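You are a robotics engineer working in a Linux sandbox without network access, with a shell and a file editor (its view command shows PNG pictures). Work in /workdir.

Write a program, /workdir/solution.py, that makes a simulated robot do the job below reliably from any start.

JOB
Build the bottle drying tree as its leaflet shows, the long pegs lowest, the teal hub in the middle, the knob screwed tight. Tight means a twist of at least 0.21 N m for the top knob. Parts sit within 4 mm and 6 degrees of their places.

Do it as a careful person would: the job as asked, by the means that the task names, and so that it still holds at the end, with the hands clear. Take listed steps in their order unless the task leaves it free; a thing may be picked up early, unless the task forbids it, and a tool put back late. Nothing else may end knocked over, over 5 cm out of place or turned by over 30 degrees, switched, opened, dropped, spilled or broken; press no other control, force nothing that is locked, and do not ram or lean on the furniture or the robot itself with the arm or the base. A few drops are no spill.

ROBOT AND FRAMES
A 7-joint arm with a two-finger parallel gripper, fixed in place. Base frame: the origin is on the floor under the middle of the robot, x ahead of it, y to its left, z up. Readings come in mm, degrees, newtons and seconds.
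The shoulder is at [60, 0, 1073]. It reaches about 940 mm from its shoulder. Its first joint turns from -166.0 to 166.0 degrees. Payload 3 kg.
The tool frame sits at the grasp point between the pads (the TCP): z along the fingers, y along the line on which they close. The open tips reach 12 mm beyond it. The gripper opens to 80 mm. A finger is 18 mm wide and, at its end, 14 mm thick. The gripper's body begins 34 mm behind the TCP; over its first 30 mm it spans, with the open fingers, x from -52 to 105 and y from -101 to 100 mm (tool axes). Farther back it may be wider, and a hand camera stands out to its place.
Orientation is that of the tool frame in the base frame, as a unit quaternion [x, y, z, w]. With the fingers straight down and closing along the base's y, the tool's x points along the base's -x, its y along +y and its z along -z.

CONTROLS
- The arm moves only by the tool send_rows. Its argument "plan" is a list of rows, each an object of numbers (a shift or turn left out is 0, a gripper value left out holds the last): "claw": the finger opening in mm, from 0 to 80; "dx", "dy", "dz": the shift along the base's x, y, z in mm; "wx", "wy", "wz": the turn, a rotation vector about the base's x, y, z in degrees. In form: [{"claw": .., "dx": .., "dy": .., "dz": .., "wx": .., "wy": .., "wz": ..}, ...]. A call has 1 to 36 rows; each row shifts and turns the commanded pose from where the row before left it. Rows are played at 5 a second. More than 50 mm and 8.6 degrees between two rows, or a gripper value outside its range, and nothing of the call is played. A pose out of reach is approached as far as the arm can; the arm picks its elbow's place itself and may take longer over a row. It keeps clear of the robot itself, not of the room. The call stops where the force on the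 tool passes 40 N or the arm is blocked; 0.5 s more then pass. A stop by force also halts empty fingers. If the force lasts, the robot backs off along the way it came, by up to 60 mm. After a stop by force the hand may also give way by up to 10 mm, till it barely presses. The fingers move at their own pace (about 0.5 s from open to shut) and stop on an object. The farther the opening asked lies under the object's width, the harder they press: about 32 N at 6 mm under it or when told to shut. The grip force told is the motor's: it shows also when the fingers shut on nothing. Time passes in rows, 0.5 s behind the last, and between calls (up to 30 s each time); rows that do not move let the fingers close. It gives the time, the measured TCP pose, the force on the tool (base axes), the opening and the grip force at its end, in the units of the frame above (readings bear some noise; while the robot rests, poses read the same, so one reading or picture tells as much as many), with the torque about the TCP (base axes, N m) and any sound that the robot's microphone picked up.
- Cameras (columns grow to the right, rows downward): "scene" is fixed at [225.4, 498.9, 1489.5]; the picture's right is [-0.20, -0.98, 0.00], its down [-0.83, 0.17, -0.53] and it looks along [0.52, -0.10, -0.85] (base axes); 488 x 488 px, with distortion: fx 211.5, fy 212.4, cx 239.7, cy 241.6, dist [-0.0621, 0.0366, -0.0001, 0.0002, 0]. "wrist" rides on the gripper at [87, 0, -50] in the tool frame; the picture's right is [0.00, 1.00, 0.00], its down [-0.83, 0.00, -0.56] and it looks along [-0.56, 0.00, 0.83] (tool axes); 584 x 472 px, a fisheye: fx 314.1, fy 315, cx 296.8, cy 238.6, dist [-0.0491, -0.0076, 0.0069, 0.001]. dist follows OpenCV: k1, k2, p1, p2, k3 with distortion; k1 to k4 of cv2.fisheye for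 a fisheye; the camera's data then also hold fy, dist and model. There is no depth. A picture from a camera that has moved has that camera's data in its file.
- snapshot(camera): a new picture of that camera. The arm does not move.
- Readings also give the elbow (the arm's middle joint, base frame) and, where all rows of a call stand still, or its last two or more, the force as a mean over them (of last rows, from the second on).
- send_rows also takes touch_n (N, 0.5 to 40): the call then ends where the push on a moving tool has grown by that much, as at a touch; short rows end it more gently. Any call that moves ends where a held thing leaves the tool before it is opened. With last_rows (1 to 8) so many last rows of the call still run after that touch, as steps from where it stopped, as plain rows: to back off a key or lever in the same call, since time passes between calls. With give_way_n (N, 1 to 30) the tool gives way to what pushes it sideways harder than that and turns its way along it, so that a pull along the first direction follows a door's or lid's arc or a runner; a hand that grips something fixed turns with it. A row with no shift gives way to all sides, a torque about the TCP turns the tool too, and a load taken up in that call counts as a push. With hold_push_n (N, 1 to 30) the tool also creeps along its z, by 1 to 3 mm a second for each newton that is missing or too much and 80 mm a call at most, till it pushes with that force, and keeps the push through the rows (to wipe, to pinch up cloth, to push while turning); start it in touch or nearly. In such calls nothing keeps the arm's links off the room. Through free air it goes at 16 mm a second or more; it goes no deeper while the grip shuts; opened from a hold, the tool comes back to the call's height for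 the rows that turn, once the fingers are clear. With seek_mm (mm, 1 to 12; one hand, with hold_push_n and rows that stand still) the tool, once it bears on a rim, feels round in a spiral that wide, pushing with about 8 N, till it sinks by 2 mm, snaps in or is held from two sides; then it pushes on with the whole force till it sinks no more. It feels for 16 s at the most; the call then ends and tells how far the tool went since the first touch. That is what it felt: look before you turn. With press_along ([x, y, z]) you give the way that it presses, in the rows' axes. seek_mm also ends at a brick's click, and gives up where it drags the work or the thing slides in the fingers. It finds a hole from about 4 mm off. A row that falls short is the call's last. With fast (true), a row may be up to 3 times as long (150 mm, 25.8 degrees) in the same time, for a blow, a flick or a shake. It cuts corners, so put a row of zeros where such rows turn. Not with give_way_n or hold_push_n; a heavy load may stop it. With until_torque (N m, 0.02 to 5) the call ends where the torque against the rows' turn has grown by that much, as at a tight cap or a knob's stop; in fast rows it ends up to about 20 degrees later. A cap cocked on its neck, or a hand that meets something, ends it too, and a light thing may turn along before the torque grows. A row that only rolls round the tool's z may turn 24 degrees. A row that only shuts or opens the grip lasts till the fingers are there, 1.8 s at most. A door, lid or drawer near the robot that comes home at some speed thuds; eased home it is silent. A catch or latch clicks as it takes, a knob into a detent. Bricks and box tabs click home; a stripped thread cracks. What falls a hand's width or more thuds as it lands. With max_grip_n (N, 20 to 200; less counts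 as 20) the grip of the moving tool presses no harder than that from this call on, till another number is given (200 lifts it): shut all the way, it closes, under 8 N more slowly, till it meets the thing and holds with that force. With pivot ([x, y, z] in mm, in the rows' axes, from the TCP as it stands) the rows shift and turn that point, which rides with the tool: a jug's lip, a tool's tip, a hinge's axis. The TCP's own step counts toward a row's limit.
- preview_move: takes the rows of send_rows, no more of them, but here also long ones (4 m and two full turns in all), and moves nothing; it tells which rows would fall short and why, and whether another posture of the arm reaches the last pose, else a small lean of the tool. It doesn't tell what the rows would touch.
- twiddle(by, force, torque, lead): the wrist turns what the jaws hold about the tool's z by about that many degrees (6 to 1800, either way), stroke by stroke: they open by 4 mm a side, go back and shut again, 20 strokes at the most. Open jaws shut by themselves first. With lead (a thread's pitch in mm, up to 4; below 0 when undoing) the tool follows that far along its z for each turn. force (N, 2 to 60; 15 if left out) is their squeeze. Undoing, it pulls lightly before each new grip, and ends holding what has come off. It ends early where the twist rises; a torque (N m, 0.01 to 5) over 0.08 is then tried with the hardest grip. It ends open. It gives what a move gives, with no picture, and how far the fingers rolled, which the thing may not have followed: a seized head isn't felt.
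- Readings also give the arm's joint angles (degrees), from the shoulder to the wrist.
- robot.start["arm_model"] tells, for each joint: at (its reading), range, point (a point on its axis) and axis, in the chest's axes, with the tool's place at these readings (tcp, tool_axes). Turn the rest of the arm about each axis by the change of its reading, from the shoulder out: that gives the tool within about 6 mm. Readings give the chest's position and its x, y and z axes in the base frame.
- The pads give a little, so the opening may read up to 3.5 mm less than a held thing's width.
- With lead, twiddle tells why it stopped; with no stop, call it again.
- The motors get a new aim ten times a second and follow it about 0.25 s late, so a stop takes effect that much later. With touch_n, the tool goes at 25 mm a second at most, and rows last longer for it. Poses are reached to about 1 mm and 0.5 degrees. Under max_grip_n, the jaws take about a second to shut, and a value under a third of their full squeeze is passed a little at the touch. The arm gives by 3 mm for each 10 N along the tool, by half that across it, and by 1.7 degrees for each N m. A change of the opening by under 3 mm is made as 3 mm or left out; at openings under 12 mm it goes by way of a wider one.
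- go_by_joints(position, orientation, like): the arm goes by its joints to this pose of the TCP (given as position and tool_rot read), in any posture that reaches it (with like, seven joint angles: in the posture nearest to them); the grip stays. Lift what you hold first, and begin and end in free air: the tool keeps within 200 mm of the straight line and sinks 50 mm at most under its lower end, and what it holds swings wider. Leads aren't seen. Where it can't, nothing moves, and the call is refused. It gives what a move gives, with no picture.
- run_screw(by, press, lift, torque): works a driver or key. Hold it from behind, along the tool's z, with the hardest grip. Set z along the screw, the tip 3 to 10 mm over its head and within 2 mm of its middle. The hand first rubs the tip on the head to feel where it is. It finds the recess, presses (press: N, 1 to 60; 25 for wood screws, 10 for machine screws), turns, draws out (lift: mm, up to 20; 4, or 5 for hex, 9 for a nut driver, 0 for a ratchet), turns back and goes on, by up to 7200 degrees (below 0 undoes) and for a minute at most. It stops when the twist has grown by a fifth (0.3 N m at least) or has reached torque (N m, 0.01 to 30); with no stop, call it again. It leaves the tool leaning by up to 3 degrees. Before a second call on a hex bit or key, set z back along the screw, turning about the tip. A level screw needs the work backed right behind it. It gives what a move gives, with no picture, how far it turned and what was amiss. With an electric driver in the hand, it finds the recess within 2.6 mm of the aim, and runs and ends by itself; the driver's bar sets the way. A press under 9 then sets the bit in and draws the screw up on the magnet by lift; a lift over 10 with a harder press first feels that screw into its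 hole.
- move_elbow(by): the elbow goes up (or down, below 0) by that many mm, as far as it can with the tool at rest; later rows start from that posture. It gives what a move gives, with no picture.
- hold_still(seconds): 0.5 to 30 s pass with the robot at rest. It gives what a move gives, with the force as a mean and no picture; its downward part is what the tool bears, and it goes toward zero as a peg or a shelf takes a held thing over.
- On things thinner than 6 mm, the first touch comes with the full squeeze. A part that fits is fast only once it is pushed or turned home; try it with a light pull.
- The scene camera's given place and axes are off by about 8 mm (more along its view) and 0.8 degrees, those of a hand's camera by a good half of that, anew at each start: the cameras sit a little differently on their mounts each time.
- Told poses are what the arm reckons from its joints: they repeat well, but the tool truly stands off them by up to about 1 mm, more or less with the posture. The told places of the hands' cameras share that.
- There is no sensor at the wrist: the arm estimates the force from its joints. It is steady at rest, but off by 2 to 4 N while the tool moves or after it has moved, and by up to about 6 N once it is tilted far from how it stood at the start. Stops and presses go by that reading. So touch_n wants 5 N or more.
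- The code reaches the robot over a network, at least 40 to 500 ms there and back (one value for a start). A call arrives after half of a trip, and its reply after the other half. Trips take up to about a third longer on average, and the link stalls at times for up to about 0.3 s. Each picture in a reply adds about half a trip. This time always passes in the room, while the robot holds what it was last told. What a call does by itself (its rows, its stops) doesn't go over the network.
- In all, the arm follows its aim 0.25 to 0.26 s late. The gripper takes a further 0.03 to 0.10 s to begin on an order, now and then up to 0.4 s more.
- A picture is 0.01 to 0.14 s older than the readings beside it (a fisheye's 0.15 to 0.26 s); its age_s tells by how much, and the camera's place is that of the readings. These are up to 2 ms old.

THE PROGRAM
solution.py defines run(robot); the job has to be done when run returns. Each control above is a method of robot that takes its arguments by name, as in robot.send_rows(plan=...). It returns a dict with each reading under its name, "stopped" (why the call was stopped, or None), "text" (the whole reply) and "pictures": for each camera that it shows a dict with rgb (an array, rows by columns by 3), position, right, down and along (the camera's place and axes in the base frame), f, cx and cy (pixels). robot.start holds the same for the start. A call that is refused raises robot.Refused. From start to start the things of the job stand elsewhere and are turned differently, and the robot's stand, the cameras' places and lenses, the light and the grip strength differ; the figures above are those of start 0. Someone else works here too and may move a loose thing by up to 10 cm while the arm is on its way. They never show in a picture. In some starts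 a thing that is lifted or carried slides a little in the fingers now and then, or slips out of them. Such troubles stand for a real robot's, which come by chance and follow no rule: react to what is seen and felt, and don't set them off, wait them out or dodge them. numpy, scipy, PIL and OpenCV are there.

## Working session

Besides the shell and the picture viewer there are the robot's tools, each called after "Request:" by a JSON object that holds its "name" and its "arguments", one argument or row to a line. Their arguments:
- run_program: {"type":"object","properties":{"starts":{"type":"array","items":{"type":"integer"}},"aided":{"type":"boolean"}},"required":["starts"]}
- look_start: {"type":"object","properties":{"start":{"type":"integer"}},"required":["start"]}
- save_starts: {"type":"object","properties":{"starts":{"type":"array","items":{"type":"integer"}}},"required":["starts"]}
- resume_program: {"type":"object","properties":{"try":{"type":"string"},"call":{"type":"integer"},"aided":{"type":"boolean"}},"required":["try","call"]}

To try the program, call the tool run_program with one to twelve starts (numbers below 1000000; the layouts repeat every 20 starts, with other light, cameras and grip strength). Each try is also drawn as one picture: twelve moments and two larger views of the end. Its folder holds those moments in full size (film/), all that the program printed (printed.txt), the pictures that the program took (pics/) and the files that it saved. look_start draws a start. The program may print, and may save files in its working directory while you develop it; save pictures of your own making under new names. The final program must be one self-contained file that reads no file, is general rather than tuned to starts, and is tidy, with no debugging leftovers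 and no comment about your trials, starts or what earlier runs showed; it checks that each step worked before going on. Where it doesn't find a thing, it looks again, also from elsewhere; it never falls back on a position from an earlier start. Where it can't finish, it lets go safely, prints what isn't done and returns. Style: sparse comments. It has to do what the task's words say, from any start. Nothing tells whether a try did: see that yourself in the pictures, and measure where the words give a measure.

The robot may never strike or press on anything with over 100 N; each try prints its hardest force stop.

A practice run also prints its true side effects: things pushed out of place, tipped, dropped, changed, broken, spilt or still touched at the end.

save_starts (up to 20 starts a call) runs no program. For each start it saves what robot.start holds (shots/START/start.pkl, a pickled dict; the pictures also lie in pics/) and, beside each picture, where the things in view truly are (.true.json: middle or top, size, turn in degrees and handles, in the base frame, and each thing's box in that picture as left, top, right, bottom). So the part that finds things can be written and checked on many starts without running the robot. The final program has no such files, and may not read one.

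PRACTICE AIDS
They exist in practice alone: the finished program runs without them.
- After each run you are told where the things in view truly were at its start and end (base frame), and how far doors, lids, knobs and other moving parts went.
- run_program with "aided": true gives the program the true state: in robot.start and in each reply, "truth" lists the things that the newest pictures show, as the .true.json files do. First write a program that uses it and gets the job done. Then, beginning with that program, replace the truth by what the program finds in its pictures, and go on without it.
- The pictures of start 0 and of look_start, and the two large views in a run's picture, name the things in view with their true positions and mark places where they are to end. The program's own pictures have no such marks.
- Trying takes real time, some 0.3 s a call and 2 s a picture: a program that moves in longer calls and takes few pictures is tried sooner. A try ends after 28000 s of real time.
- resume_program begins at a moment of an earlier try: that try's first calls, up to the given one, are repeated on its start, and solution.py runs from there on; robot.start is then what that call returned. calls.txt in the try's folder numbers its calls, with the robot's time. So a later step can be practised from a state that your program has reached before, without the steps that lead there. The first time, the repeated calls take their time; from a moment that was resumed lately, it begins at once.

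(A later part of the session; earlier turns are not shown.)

```bash
cd /workdir && cat src/e_finding.py src/f_planning.py
```

```text
# ---------------------------------------------------------------- finding things

STANDING = [6, 6, 0.4, 0.1, 0.1, 8]
RESTING = {"white": (0, 64, 127, 180), "teal": (0, 64, 127, 180), "knob": (0, 90, 180), "long": (90,), "short": (90,)}


def level_grid(middle, half_size, height, cell):
    steps = np.arange(-half_size, half_size, cell)
    x, y = np.meshgrid(middle[0] + steps, middle[1] + steps)
    return np.dstack([x, y, np.full_like(x, height)])


def peaks(score, grid, count, spacing):
    score, found = score.copy(), []
    while len(found) < count and score.max() > 0:
        best = np.unravel_index(score.argmax(), score.shape)
        found.append((grid[best], score[best]))
        score[norm(grid - grid[best]) < spacing] = 0
    return found


def seen_on(view, grid):
    coarse = grid[::4, ::4]
    seen = view.sees(coarse.reshape(-1, 3)).reshape(coarse.shape[:2])
    return cv2.resize(seen.astype(np.float32), grid.shape[1::-1], interpolation=cv2.INTER_NEAREST)


def ring_score(views, grid, radius, width):
    """How much each place of a level grid looks like the middle of a circle."""
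    cell = norm(grid[0, 1] - grid[0, 0])
    x, y = np.moveaxis(level_grid((0, 0), cell * (int((radius + 3 * width) / cell) + 0.5), 0, cell), -1, 0)[:2] + cell / 2
    band = np.exp(-0.5 * ((np.hypot(x, y) - radius) / width) ** 2)
    band, double = band / band.sum(), 2 * np.arctan2(y, x)
    total, weight = 0, 0.4
    for view in views:
        seen = seen_on(view, grid) * np.minimum(1, (330 / norm(grid - view.eye)) ** 2)
        field = edge_field(sample(view.logs, view.project(grid)), 2.5 * view.grain) * seen[..., None]
        total = total + sum(cv2.filter2D(field[..., i], -1, band * f(double)) for i, f in enumerate((np.cos, np.sin)))
        weight = weight + cv2.filter2D(seen, -1, band)
    return total / weight


def best_of(part, places, views, others=(), weights=1.0, blur=1.2):
    """Among poses near the part's own, the one whose outline suits the pictures best, and its score."""
    score, moves = np.zeros(len(places)), places @ inverse(part.pose)
    for view in views:
        points, tangents = view.outline(part, others)
        if len(points):
            score += view.match(carry(moves, points), tangents @ np.swapaxes(moves[:, :3, :3], 1, 2), blur).sum(1)
    score = np.maximum(score, 1) * weights
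    return part.placed(places[score.argmax()]), score.max()


def lattice(*axes):
    return np.stack(np.meshgrid(*axes, indexing="ij"), -1).reshape(-1, len(axes)).astype(float)


def settle(part, views, others=(), yaws=(0,), reach=4):
    """An upright part fitted near where it is thought to be."""
    steps = np.linspace(-reach, reach, 2 * int(reach / 1.5) + 1)
    tries = [best_of(turned, shifted(turned.pose, lattice(steps, steps, [0])), views, others)
             for yaw in yaws for turned in [part.placed(part.pose @ spin(yaw))]]
    return fit(max(tries, key=lambda pair: pair[1])[0], views, STANDING, (4, 3, 2, 2), others)


def find_dish(view, middle):
    grid = level_grid(middle, 420, BENCH + DISH_HEIGHT, 2)
    for at, score in peaks(ring_score([view], grid, DISH_RADIUS - 2, 2.5), grid, 1, 50):
        if score > 0.28:
            return Part("dish", pose(at=at - DISH_HEIGHT * Z))
    return None


def calibrate(dish, views):
    """Corrects the camera's mount and the dish's pose together, from views all round the post."""
    mount, tools = views[0].mount, np.array([view.tool for view in views])

    def refined(start, place, change, yaw, slack=STANDING, reaches=(5, 4, 3, 3, 2, 2)):
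        mount[:] = start @ change
        at = carry(tools @ mount @ inverse(tools @ start), place[None, :3, 3] + POST_HEIGHT / 2 * Z).mean((0, 1))
        found = dish.placed(upright(place @ spin(yaw), at * [1, 1, 0] + BENCH * Z))
        found = fit(found, views, slack, reaches, mount_slack=[6, 6, 6, 0.6, 0.6, 0.6])
        return support(found, views), found, mount.copy()

    def best(results):
        return max(results, key=lambda result: result[0])

    # The fit can catch on a neighbouring edge, so it is begun again from changed mounts while that helps.
    pivot = np.mean([norm(view.eye - dish.at) for view in views]) * Z
    swings = [turned_about(pivot, angle * axis) for axis in (X, Y) for angle in (-3, -2, -1.4, -0.8, -0.4, 0.4, 0.8, 1.4, 2, 3)]
    shifts = [pose(at=by * axis) for axis in (X, Y, Z, (X + Y) / 1.4, (X - Y) / 1.4) for by in (-12, -6, 6, 12)]
    quality, dish, start = best(refined(MOUNT, dish.pose, pose(), yaw, [10, 10, 0.5, 0.02, 0.02, 30], (14, 12, 10, 8, 6, 4, 3, 2))
                                for yaw in range(0, 90, 15))
    for _ in range(6):
        result = best([refined(start, dish.pose, change, 0) for change in swings + shifts] +
                      [refined(start, dish.pose, pose(), yaw) for yaw in (-20, -10, 0, 10, 20, 45)])
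        gain, (quality, dish, start) = result[0] - quality, result
        if gain < 0.005:
            break
    mount[:] = start
    return dish, quality


def board_tint(views, dish):
    spots = np.vstack([ring(dish.at, Z, radius)[0] for radius in (100, 110, 120, 135, 150)])
    return np.median(np.vstack([view.tint(spots[view.sees(spots)]) for view in views]), 0)


def colour_share(kind, views, points, board, seen):
    """The share of the views in which each point has the colour of that kind of part (a peg's cap)."""
    total = weight = 0
    for view, counts in zip(views, seen):
        red, blue = np.moveaxis(view.tint(points) - board, -1, 0)
        strength = {"long": blue - 0.5, "short": -blue - 0.25, "white": np.minimum(blue + 0.02, red + 0.55)}
        total = total + counts * np.clip(strength.get(kind, -red - 0.35) / 0.25, 0, 1)
        weight = weight + counts
    return total / np.maximum(weight, 1e-3)


def coloured(part, views, board, others=()):
    """How much of what shows of a part (of a peg: its cap) has the colour it should have."""
    below, radius = {"white": (9, 11), "teal": (9, 11), "knob": (11, 8)}.get(part.kind, (7.5, 4))
    points = np.vstack([ring(part.top - below * part.axis, axis, radius)[0] for axis in (X, Y, Z)])
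    seen = [view.sees(points, others) for view in views]
    return colour_share(part.kind, views, points, board, seen).sum() / max(np.any(seen, 0).sum(), 10)


def colour_spots(kind, views, grid, board, count, masks=None):
    """Places of a level grid where the views agree on a patch of that kind's colour and size."""
    seen = [seen_on(view, grid) * np.minimum(330 / norm(grid - view.eye), 1.2) ** 2 for view in views]
    if masks:
        seen = [counts * sample(mask, view.project(grid)) for counts, mask, view in zip(seen, masks, views)]
    share = (colour_share(kind, views, grid, board, seen) ** 2).astype(np.float32)
    if masks:
        share *= 1 - 0.55 ** sum(counts > 0.2 for counts in seen)
    size = {"white": 24, "teal": 24, "knob": KNOB_RADIUS}.get(kind, CAP_RADIUS) / norm(grid[0, 1] - grid[0, 0])
    return peaks(cv2.GaussianBlur(share, (0, 0), size / 2) - cv2.GaussianBlur(share, (0, 0), 1.5 * size), grid, count, 20)


def is_there(part, views, board, others=()):
    """Glare can bleach a peg's cap, so a clear outline makes up for a weak colour."""
    outline, colour = support(part, views, others), coloured(part, views, board, others)
    if part.kind in PEGS:
        return outline > 0.22 and colour > (0.15 if outline > 0.45 else 0.45)
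    return outline > 0.38 and colour > 0.45


def refit(part, views, others):
    """The part fitted close to where it is thought to stand, lie or sit."""
    if not part.fallen:
        return settle(part, views, others, (-6, 0, 6) if part.kind in HUBS else (0,), 6)
    if part.kind in PEGS:
        return fit(part, views, [1, 1, 3, 2, 2, 0.01], (6, 4, 3, 2, 2), others)
    return fit(part, views, [0.7, 0.7, 2, 0.3, 0.3, 2.5 if part.kind in HUBS else 0.01], (5, 4, 3, 2, 2), others)


def find_standing(kind, views, room, board):
    """Upright parts of a kind that stand apart from those the room knows, the clearest first."""
    height = LENGTH[kind] - {"knob": 8, "long": 6, "short": 6}.get(kind, 0)
    grid = level_grid(room.spot(0, -50), 460, BENCH + height, 2)
    if kind in HUBS:
        spots = peaks(ring_score(views, grid, HUB_RADIUS, 1.5), grid, 8, 20)
    else:
        spots = colour_spots(kind, views, grid, board, 14)
    found = []
    for top, score in spots:
        part = Part(kind, pose(at=top - height * Z), RACK_HEIGHT * (kind in PEGS))
        taken = np.vstack([other.balls() for other in room.parts + found])
        crowded = (norm(taken[:, :3] - top) - taken[:, 3]).min() < (6 if kind in PEGS else 12)
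        near = sorted((view for view in views if view.sees(top[None])[0]), key=lambda view: norm(view.eye - top))[:3]
        if score < (0.25 if kind in HUBS else 0.42) or crowded or not near or room.height_over(part.at, -99) < 0:
            continue
        part = settle(part, near, yaws=range(0, 90, 8) if kind in HUBS else (0,))
        if is_there(part, near, board):
            found.append(part)
    return found


def stray_spots(kind, views, room, board, grids, likely):
    """Where the kind's colour shows and no known thing accounts for it; first what is clear and near the likely place."""
    balls = np.vstack([part.balls() for part in room.parts])
    if kind == "white":
        balls = np.vstack([balls, [[*at, 25] for radius in (25, 60) for at in ring(room.dish.at, Z, radius)[0][::4]]])
    masks, found = [view.mask(balls) for view in views], []
    spots = [spot for grid in grids for spot in colour_spots(kind, views, grid, board, 12, masks)]
    for at, score in sorted(spots, key=lambda spot: norm((spot[0] - likely)[:2]) / 1200 - spot[1]):
        if score > 0.15 and (at - room.origin) @ room.back < 150 and all(norm(at - other) > 45 for other in found):
            found.append(at)
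    return found


def lying_ways(kind):
    """The ways in which a fallen part may be turned."""
    tilts, step = {"knob": (range(0, 181, 15), 15), "long": (range(15, 180, 15), 15), "short": (range(15, 180, 15), 15)}.get(
        kind, (RESTING[kind], 7.5))
    return [turn(yaw * Z) @ turn(tilt * Y) @ turn(45 * (kind == "white") * Z) for tilt in tilts
            for yaw in np.arange(0, 360 if tilt % 180 else 90 if kind in HUBS else 1, step)]


def find_fallen(kind, mark, views, board, others):
    """The part in any pose, with its colour's middle near the mark, or None."""
    anchor = (LENGTH[kind] - CAP_LENGTH / 2 if kind in PEGS else LENGTH[kind] / 2) * Z
    if kind in PEGS:
        steps = np.arange(-7.5, 8, 2.5)
        changes = pose(turn(lattice(steps, steps, [0])))
    else:
        steps = np.arange(-3, 4) * (4 if kind in HUBS else 1.5)
        changes = pose(at=lattice(steps, steps, steps[1:-1]))
    tries = []
    for rot in lying_ways(kind):
        frame = pose(rot, mark)
        part = Part(kind, frame @ pose(at=-anchor))
        tries.append(best_of(part, frame @ changes @ pose(at=-anchor), views, blur=2.5))
    results, steps = [], np.arange(-3, 3.1, 1.5)
    for part, _ in sorted(tries, key=lambda pair: -pair[1])[:8]:
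        part = best_of(part, shifted(part.pose, lattice(steps, steps, steps)), views, others)[0]
        part = fit(part, views, [4, 4, 4, 6, 6, 6], (6, 5, 4, 3, 2, 2), others, frame=part.pose @ pose(at=anchor))
        results.append((support(part, views, others), part))
    part = max(results, key=lambda result: result[0])[1]
    if part.tilt < 6:
        part = part.placed(upright(part.pose, part.at))
    elif kind not in HUBS:
        part = part.placed(pose(turn(heading(part.axis) * Z) @ turn(part.tilt * Y), part.at))
    plausible = part.lowest > BENCH - 17 and coloured(part, views, board, others) > 0.45
    return part if plausible and is_there(part, views, board, others) else None


def cap_score(kind, places, view, board):
    """For each pose of a peg: near 1 where the cap's colour begins at its neck."""
    neck = LENGTH[kind] - CAP_LENGTH
    toward = unit(carry(inverse(places), view.eye[None])[..., 0, :] * [1, 1, 0])[..., None, :]
    points = np.outer(neck + np.array([2, 4, 6, -2.5, -5, -8]), Z) + PEG_RADIUS * toward
    share = colour_share(kind, [view], carry(places, points), board, [1.0])
    return share[..., :3].mean(-1) - share[..., 3:].mean(-1)


def find_in_hand(held, view, board, may_swing):
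    """The held part (in tool axes) where the picture shows it now, or None."""
    part, results = held.placed(view.tool @ held.pose), []
    far, wide = (40, 9) if held.kind in PEGS else (16, 7.5) if held.kind in HUBS else (10, 4.5)
    down, across, swing = lattice(np.arange(-6, far, 1.5), np.arange(-wide, wide + 1, 1.5), np.arange(-18, 19, 2)).T
    slid = pose(at=np.outer(-down, held.axis) + np.outer(across, np.cross(Y, held.axis)))
    places = view.tool @ pose(turn(np.outer(swing, Y))) @ slid @ held.pose
    weights = np.exp(-(across / 14) ** 2 - (swing / 40) ** 2)
    if held.kind in PEGS:
        weights *= 0.5 + np.maximum(cap_score(held.kind, places, view, board), 0)
    # Most often a part has stayed put or slid; a swing is hard to tell from an edge behind the part's foot.
    guesses = ((part, [0.7, 0.5, 0.7, 0.4, 0.4, 0.4], 0),
               (best_of(part, places[swing == 0], [view], weights=weights[swing == 0])[0], [3, 0.7, 3, 0.4, 0.4, 0.4], 0.1),
               (best_of(part, places, [view], weights=weights)[0], [3, 0.7, 3, 0.5, 3, 2], 0.08 if may_swing else 0.25))
    for start, slack, doubt in guesses:
        found = fit(start, [view], slack, (4, 3, 2, 2), frame=view.tool)
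        colour = cap_score(held.kind, found.pose, view, board) if held.kind in PEGS else coloured(found, [view], board)
        results.append((support(found, [view]) + 0.2 * colour - doubt, found))
    quality, found = max(results, key=lambda result: result[0])
    return found.placed(inverse(view.tool) @ found.pose) if quality > 0.3 else None


# ---------------------------------------------------------------- choosing grips

STAND_OFF, LIFT = 50.0, 45.0


def open_width(kind):
    return WIDTH[kind] + 22


def backed(tools, by=STAND_OFF):
    return shifted(tools, -by * tools[..., :3, 2])


def symmetries(kind):
    return spin(np.arange(0.0, 360, 90 if kind in HUBS else 15))


def grips_for(kind, fallen=False):
    """Tool poses in the part's frame, each with a cost.

    An option gives the tool's pitch, its depth under the part's top, how far it stays back, and the cost.
    """
    if kind in HUBS:
        options = [(0, 9, 0, 0), (0, 3, 0, 15), (20, 8, 0, 6), (-20, 8, 0, 6), (-38, 10, 0, 10), (-57, 14, 0, 4)]
        odd = [(57, 12, 0, 10)] + [(pitch, 48, 8, 20) for pitch in (-150, -120, 120, 150, 180)]
    elif kind == "knob":
        options = [(0, 7.5, 0, 0), (-35, 6, 0, 10), (-20, 6, 0, 10), (15, 6, 0, 10)]
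        odd = [(pitch, 11 + 5 * (abs(pitch) > 120), 0, 10) for pitch in (-150, -115, -90, -65, 65, 90, 115, 150, 180)]
    else:
        options = [(pitch, min(34, (28 - 6.5 * abs(np.sin(np.radians(pitch)))) / np.cos(np.radians(pitch))) - less, 0,
                    abs(pitch + 10) / 8 + 25 * (pitch < -45) + 2 * less)
                   for pitch in (-62, -50, -42, -32, -20, -10, 0, 12, 24, 36, 48) for less in (0, 5)]
        odd = [(side * pitch, depth, back, 25 + back + abs(pitch - 90) / 3 + abs(depth - 25) / 5 + 50 * (depth < 25 or back > 10))
               for side in (1, -1) for depth in (16, *np.linspace(25, LENGTH[kind] - 14, 4))
               for pitch, back in ((90, 0), (90, 7), (78, 8.6), (68, 3), (68, 9.4), (58, 11), (106, 9), (122, 11))]
    between_sockets = 45 * (kind == "white")
    return [(backed(pose(fingers_down(between_sockets, pitch), (LENGTH[kind] - depth) * Z), back), cost)
            for pitch, depth, back, cost in options + odd * fallen]


def effort(arm, stations, opening, skip=(), held=None):
    """Joint angles at the first of the stations, and a cost for passing them all (inf: impossible).

    A held part counts at the last station only. Poses like those that have failed before cost more.
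    """
    q, spare, free = arm.rate(stations[0], opening, skip=skip)
    for tools in stations[1:]:
        good = (spare > 0) & (free > 2)
        if good.any():
            _, also_spare, also_free = arm.rate(tools[good], opening, held if tools is stations[-1] else None, skip, q[good])
            spare[good], free[good] = np.minimum(spare[good], also_spare), np.minimum(free[good], also_free)
    cost = 30 * np.exp(-np.maximum(spare, 0) / 8) + 60 * np.exp(-np.maximum(free - 2, 0) / 4)
    for tool in arm.shunned:
        off = inverse(tool) @ stations[0]
        cost += 80 * (norm(off[:, :3, 3]) < 25) * (norm(turn_of(off[:, :3, :3])) < 35)
    return q, np.where((spare > 0) & (free > 2), cost, np.inf)


class Seat:
    """Places where a part may go, moving along their z; it finds its way in from as far off as play.

    Heights count from there: the part begins to enter at entry and is safely in under inside. A part that slides
    home by itself may be let go as high as that.
    """

    def __init__(self, kind, places, entry, inside, play=3.2, slides=False):
        self.kind, self.places, self.entry, self.inside = kind, np.reshape(places, (-1, 4, 4)), entry, inside
        self.axis, self.play = self.places[0, :3, 2], play
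        stops, margins = lattice(np.arange(0, inside - 4 if slides else 1, 3), (35, 14) if kind in PEGS else (20,)).T
        self.manners = np.c_[entry + margins, stops]
        self.manner_cost = 0.5 * stops + np.maximum(stops - 60, 0) + margins.max() - margins

    def homes(self, grip):
        """The poses in which the part may end, and a cost for each."""
        homes = (self.places[:, None] @ symmetries(self.kind)).reshape(-1, 4, 4)
        askew = self.kind == "knob" and angle_between(grip[:3, 2], -Z) > 3.5
        return homes, np.full(len(homes), np.inf if askew else 0.0)

    def ways_in(self, arm, grip):
        """For each home: its pose, the heights at which to hover and to let go, joint angles and cost."""
        homes, liking = self.homes(grip)
        tools = np.repeat(homes @ grip, len(self.manners), 0)
        hover, last = (shifted(tools, np.outer(np.tile(heights, len(homes)), self.axis)) for heights in self.manners.T)
        halfway = shifted(last, (hover - last)[:, :3, 3] / 2)
        q, cost = effort(arm, [last, hover, halfway, backed(last), backed(last, 25)], open_width(self.kind) + 8)
        cost = cost.reshape(len(homes), -1) + self.manner_cost
        best = cost.argmin(1)
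        return homes, self.manners[best], q[np.arange(len(homes)) * len(self.manners) + best], cost.min(1) + liking


class Rest(Seat):
    """Free spots on the board that stay easy to reach. A part is set down as upright (a peg: as flat) as the hand can."""

    def __init__(self, kind, arm):
        room, lying = arm.room, kind in PEGS
        spots = np.array([room.spot(*at) for at in lattice(np.arange(-240, 241, 20), np.arange(-175, 30, 25))])
        spots = spots[norm(spots - room.dish.at) > 165]
        frames = (pose(at=spots)[:, None] @ spin(np.arange(0.0, 360, 30))).reshape(-1, 4, 4)
        footprint, balls = carry(frames, np.outer(np.linspace(-0.5, 0.5, 5), lying * LENGTH[kind] * X)), room.balls()
        free = np.min([cdist(points[:, :2], balls[:, :2]) - balls[:, 3] for points in np.swapaxes(footprint, 0, 1)], (0, 2))
        free -= 50 if kind in HUBS else 20
        frames, free = frames[free > 5], free[free > 5]
        if not len(frames):
            raise Trouble(f"there is no room to set a {NAME[kind]} down")
        tools = frames @ pose(fingers_down(0), [lying * (25 - LENGTH[kind] / 2), 0, 15])
        with room.foreseen(0 if lying else len(TIERS)):
            cost = effort(arm, [tools, backed(tools)], open_width(kind))[1]
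        if not lying:
            cost = np.repeat(cost.reshape(-1, 12).min(1), 12)
        cost = np.minimum(cost, 100) + 20 * np.exp(-free / 15)
        best = np.argsort(cost)[:72]
        super().__init__(kind, frames[best], 6, 12)
        self.cost = cost[best]

    def homes(self, grip):
        leans = np.arange(-165, 181, 15)
        cost = 3.0 * abs(abs(leans) - 90 * (self.kind in PEGS))
        leans = pose(turn(np.outer(leans, grip[:3, 1])))
        cost[angle_between((leans @ grip)[:, :3, 2], -Z) > 60] = np.inf
        best = np.argsort(cost)[:3]
        leans = spin(180 - heading(leans[best, :3, 2])) @ leans[best]
        leans = shifted(leans, -LENGTH[self.kind] / 2 * leans[:, :3, 2] * [1, 1, 0] - np.outer(Part(self.kind, leans).lowest, Z))
        return (self.places[:, None] @ leans).reshape(-1, 4, 4), (self.cost[:, None] + cost[best]).ravel()


def ways_to_take(arm, part, grip):
    """Poses in which the part may be taken, with joint angles and cost.

    These are its turns that look the same, and for a lying peg also those into which the closing fingers swing it.
    """
    places, opening = part.pose @ symmetries(part.kind), open_width(part.kind)
    tips = carry(places @ grip, lattice([-9, 9], [-opening / 2 - 14, opening / 2 + 14], [12]))[..., 2].min(1) - 0.5
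    places, liking = places[tips > part.lowest], 30.0 * (tips < BENCH)[tips > part.lowest]
    if not len(places):
        return places, places, liking
    if part.kind in PEGS and abs(part.tilt - 90) < 25:
        swings = np.array([0, -17, 17, -33, 33])
        places = (turned_about(part.at + grip[2, 3] * part.axis, np.outer(swings, Z))[:, None] @ places).reshape(-1, 4, 4)
        balls, swung = arm.room.balls([part]), carry(places, part.shape.balls[:, :3])
        free = (cdist(swung.reshape(-1, 3), balls[:, :3]) - balls[:, 3]).reshape(len(places), -1).min(1) - PEG_RADIUS
        liking = np.where(free > min(free[0], 2) - 0.1, (abs(swings)[:, None] + liking).ravel(), np.inf)
    tools, held = places @ grip, Part(part.kind, inverse(grip)) if part.fallen else None
    q, cost = effort(arm, [tools, backed(tools), backed(tools, 22), shifted(tools, LIFT * Z)], opening, [part], held)
    return places, q, cost + liking + 0.01 * abs(q - arm.joints).sum(1)


def choose(arm, parts, seats):
    """The hardest seat that can be filled, as (cost, seat, part, the part's turned pose, grip), or None."""
    best = {}
    for grip, liking in grips_for(seats[0].kind, any(part.fallen for part in parts)):
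        takes = [(part, *ways_to_take(arm, part, grip)) for part in parts]
        takes = [take for take in takes if np.isfinite(take[3]).any()]
        for seat in seats if takes else ():
            q_put, put = seat.ways_in(arm, grip)[2:]
            for part, places, q_take, take in takes:
                cost = liking + take + (put + 0.03 * abs(q_take[:, None] - q_put).sum(2)).min(1)
                if cost.min() < best.get(seat, [np.inf])[0]:
                    best[seat] = cost.min(), seat, part, places[cost.argmin()], grip
    return max(best.values(), key=lambda plan: plan[0], default=None)


def strokes(arm, part, way):
    """The best pose from which the shut fingers can push a part along that way, and its cost."""
    yaw, pitch, side = lattice(np.arange(0, 360, 30), np.arange(-50, 51, 12.5), np.arange(-7, 8, 3.5)).T
    rot = pose(fingers_down(heading(way) + yaw, pitch))
    contact = side[:, None] * rot[:, :3, 0] + 12 * rot[:, :3, 2]
    over = contact[:, 2] - carry(rot, lattice([-9, 9], [-14, 14], [12]))[..., 2].min(1) + 2
    rear = part.middle + unit(way) * ((carry(part.pose, part.shape.hull) - part.middle) @ unit(way)).min()
    tools = shifted(rot, (rear - 24 * unit(way)) * [1, 1, 0] + np.outer(part.lowest + over, Z) - contact)[over < 9]
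    stations = [shifted(tools, share * (way + 12 * unit(way))) for share in np.linspace(0, 1, 5)]
    cost = effort(arm, stations + [backed(stations[0]), backed(stations[-1])], 0, [part])[1]
    cost += 2 * over[over < 9] + abs(side[over < 9])
    return tools[cost.argmin()], cost.min()


def choose_push(arm, part):
    """A push (the tool's first pose, the part's way) after which the part can be taken, or None."""
    room, was, best = arm.room, part.pose, (np.inf, None)
    lengthwise = part.kind in PEGS and part.fallen
    balls, own = room.balls([part]), part.balls()
    for angle, length in product(heading(part.axis) + np.arange(0.0, 360, 180 if lengthwise else 45), (40, 70, 110)):
        way = length * turn(angle * Z)[:, 0]
        swept = own[:, :3] + np.linspace(0, 1, 12)[:, None, None] * way
        free = np.array([(cdist(points, balls[:, :3]) - balls[:, 3] - own[:, 3:]).min() for points in swept])
        back = (swept[[0, -1]] - room.origin) @ room.back
        if free.min() < min(free[0], 0) - 3 or back[1].min() < min(back[0].min(), -180) or back[1].max() > max(back[0].max(), 100):
            continue
        tool, cost = strokes(arm, part, way)
        if cost < best[0]:
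            part.pose = shifted(was, way)
            cost += min(liking + ways_to_take(arm, part, grip)[2].min(initial=300) for grip, liking in grips_for(part.kind, part.fallen))
            part.pose = was
            best = min(best, (cost + 0.1 * length, (tool, way)), key=lambda pair: pair[0])
    return best[1]
```

```bash
cd /workdir && cat ed.py && cat dev_log.py && awk 'length > 120 {print FILENAME": "FNR": "length}' src/*.py
```

```text
def sub(p,*pairs):
    s=open(p).read()
    for a,b in zip(pairs[::2],pairs[1::2]):
        assert s.count(a)==1,(p,a,s.count(a));s=s.replace(a,b)
    open(p,'w').write(s)


# ---- development only
import pickle,time,sys,traceback
np.set_printoptions(suppress=True,precision=1,linewidth=200)
_T0=time.time();_VIEWS=[];_JOB=[];_TRUTH=[None]
def note(*a):
    with open('notes.txt','a') as f:
        print('%4.0f %4.0f v%d'%(time.time()-_T0,_JOB[0].arm.reply['time_s'],len(_VIEWS)-1),*[('%.2f'%x if isinstance(x,float) else x) for x in a],file=f)
def _logged_view(self):
    t=self.tool[:3,3].copy();r=self.robot.snapshot(camera='wrist');v=View(r['pictures']['wrist'],t,self.gap,self.mount);self.tool=v.tool
    j=_JOB[0];p=dict(r['pictures']['wrist']);_TRUTH[0]=r.get('truth')
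    _VIEWS.append(1);pickle.dump(dict(pic=p,tcp=t,gap=self.gap,mount=self.mount.copy(),held=self.held and (self.held.kind,self.held.pose),board=j.lookout.board,back=j.room.back,
        parts=[(q.kind,q.pose,q.sunk) for q in j.room.parts],truth=r.get('truth')),open('views.pkl','ab'))
    return v
Arm.view=_logged_view
def _wrap(owner,name,after=None,before=None):
    old=owner[name] if isinstance(owner,dict) else getattr(owner,name)
    def new(*a,**k):
        if before: before(*a,**k)
        r=old(*a,**k)
        if after: after(r,*a,**k)
        return r
    if isinstance(owner,dict): owner[name]=new
    else: setattr(owner,name,new)
def _read(self,reply):
    if _JOB:
        extra=[l for l in reply.get('text','').split('\n') if 'sound' in l or 'heard' in l];s=str(reply.get('stopped'))
        s='TOUCH' if 'as much as was asked' in s else s[:120];seat=getattr(_JOB[0],'_seat',None);h=''
        if seat and self.held:
            t=pose(Rotation.from_quat(reply['tool_rot']).as_matrix(),reply['position']);h='h=%.1f'%(((t@self.held.pose)[:3,3]-seat.places[0,:3,3])@seat.axis)
        if reply.get('stopped') or extra or 'fingers rolled' in reply: note('   !',s,h,extra or '',np.array(reply['ft_force']),np.array(reply['position']),reply['finger_gap'],reply.get('fingers rolled',''),'q3 %.0f'%reply['joint angles'][2])
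_wrap(Arm,'read',before=_read)
_wrap(Job,'__init__',lambda r,s,robot:_JOB.append(s))
def _true(p):
    T=[t for t in _TRUTH[0] or [] if norm(np.array(t['centre'])-p.middle)<14 and t['name']!='drip dish']
    return 'true d%s yaw %.0f'%(np.array(T[0]['centre'])-p.middle,(T[0]['yaw']-heading(_JOB[0].room.dish.pose[:3,0])+45)%90-45) if T else ''
def _yaw(p): return '%.1f'%turn_of(p.pose[:3,:3]@_JOB[0].room.dish.pose[:3,:3].T)[2] if p.kind in HUBS and p.fallen else ''
_G=globals()
_wrap(_G,'find_in_hand',lambda f,held,view,board,sw:note('  hand',held.kind,*(('NONE',) if f is None else (f.at-held.at,f.top-held.top,'%.2f'%support(f.placed(view.tool@f.pose),[view]),_JOB[0].arm.gap,_true(f.placed(view.tool@f.pose))))))
_wrap(_G,'refit',lambda s,p,views,others:note('  refit',p.kind,len(views),s.middle-p.middle,'%.1f'%angle_between(s.axis,p.axis),_yaw(s),'s%.2f c%.2f'%(support(s,views,others),coloured(s,views,_JOB[0].lookout.board,others)),_true(s)))
_wrap(_G,'find_fallen',lambda p,kind,mark,*a:note('fallen',kind,mark,p and (p.middle,int(p.tilt),_true(p))))
_wrap(_G,'calibrate',lambda r,*a:note('calibrated',r[0].at,heading(r[0].pose[:3,0]),r[1]))
_wrap(Lookout,'drift',lambda r,s,v:note('  drift',r))
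_wrap(Lookout,'search',lambda r,s,*a:note('searched',{k:s.missing(k) for k in NAME if s.missing(k)}),lambda s,*a:note('search'))
_wrap(Job,'take',before=lambda s,part,place,grip:note('take',part.kind,part.at,'tilt %.0f pitch %.0f'%(part.tilt,np.degrees(np.arctan2(-(grip[:3,:3].T@Z)[0],-(grip[:3,:3].T@Z)[2])))))
def _put(s,seat): s._seat=seat;note('put',type(seat).__name__,seat.places[0,:3,3]-s.room.dish.at)
def _put_done(r,s,seat): s._seat=None;note('  in at %.1f'%(((s.arm.tool@s.arm.held.pose)[:3,3]-r[:3,3])@seat.axis))
_wrap(Job,'put',_put_done,_put)
_wrap(Job,'empty_hand',before=lambda s:note('TROUBLE',repr(sys.exc_info()[1])))
_wrap(Job,'square_hub',before=lambda s,l:abs(float(_yaw(s.room.hubs[l])))>1.2 and note('  square',_yaw(s.room.hubs[l])))
_wrap(Job,'tighten',lambda r,s:note('tightened',r))
_wrap(Job,'inspect',before=lambda s:note('inspect'))
_wrap(Job,'push',lambda r,s,p:note('push',p.kind,p.middle,r,s.arm.lost_at))
_wrap(Lookout,'follow_tree',lambda r,s,v:note('  followed',s.room.dish.at-s.room.origin))
src/b_shapes.py: 43: 123
src/b_shapes.py: 94: 121
src/b_shapes.py: 103: 123
src/b_shapes.py: 112: 122
src/c_vision.py: 151: 121
src/d_arm.py: 77: 124
src/d_arm.py: 114: 121
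src/d_arm.py: 161: 125
src/d_arm.py: 183: 123
src/e_finding.py: 33: 122
src/e_finding.py: 92: 128
src/e_finding.py: 94: 130
src/e_finding.py: 139: 122
src/e_finding.py: 182: 122
src/e_finding.py: 196: 125
src/e_finding.py: 251: 124
src/f_planning.py: 35: 130
src/f_planning.py: 52: 125
src/f_planning.py: 94: 122
src/f_planning.py: 102: 124
src/f_planning.py: 124: 129
src/f_planning.py: 140: 122
src/f_planning.py: 188: 131
src/f_planning.py: 193: 137
src/g_job.py: 86: 122
src/g_job.py: 149: 121
src/g_job.py: 212: 122
src/g_job.py: 229: 121
src/g_job.py: 302: 121
src/g_job.py: 315: 126
src/g_job.py: 468: 124
```

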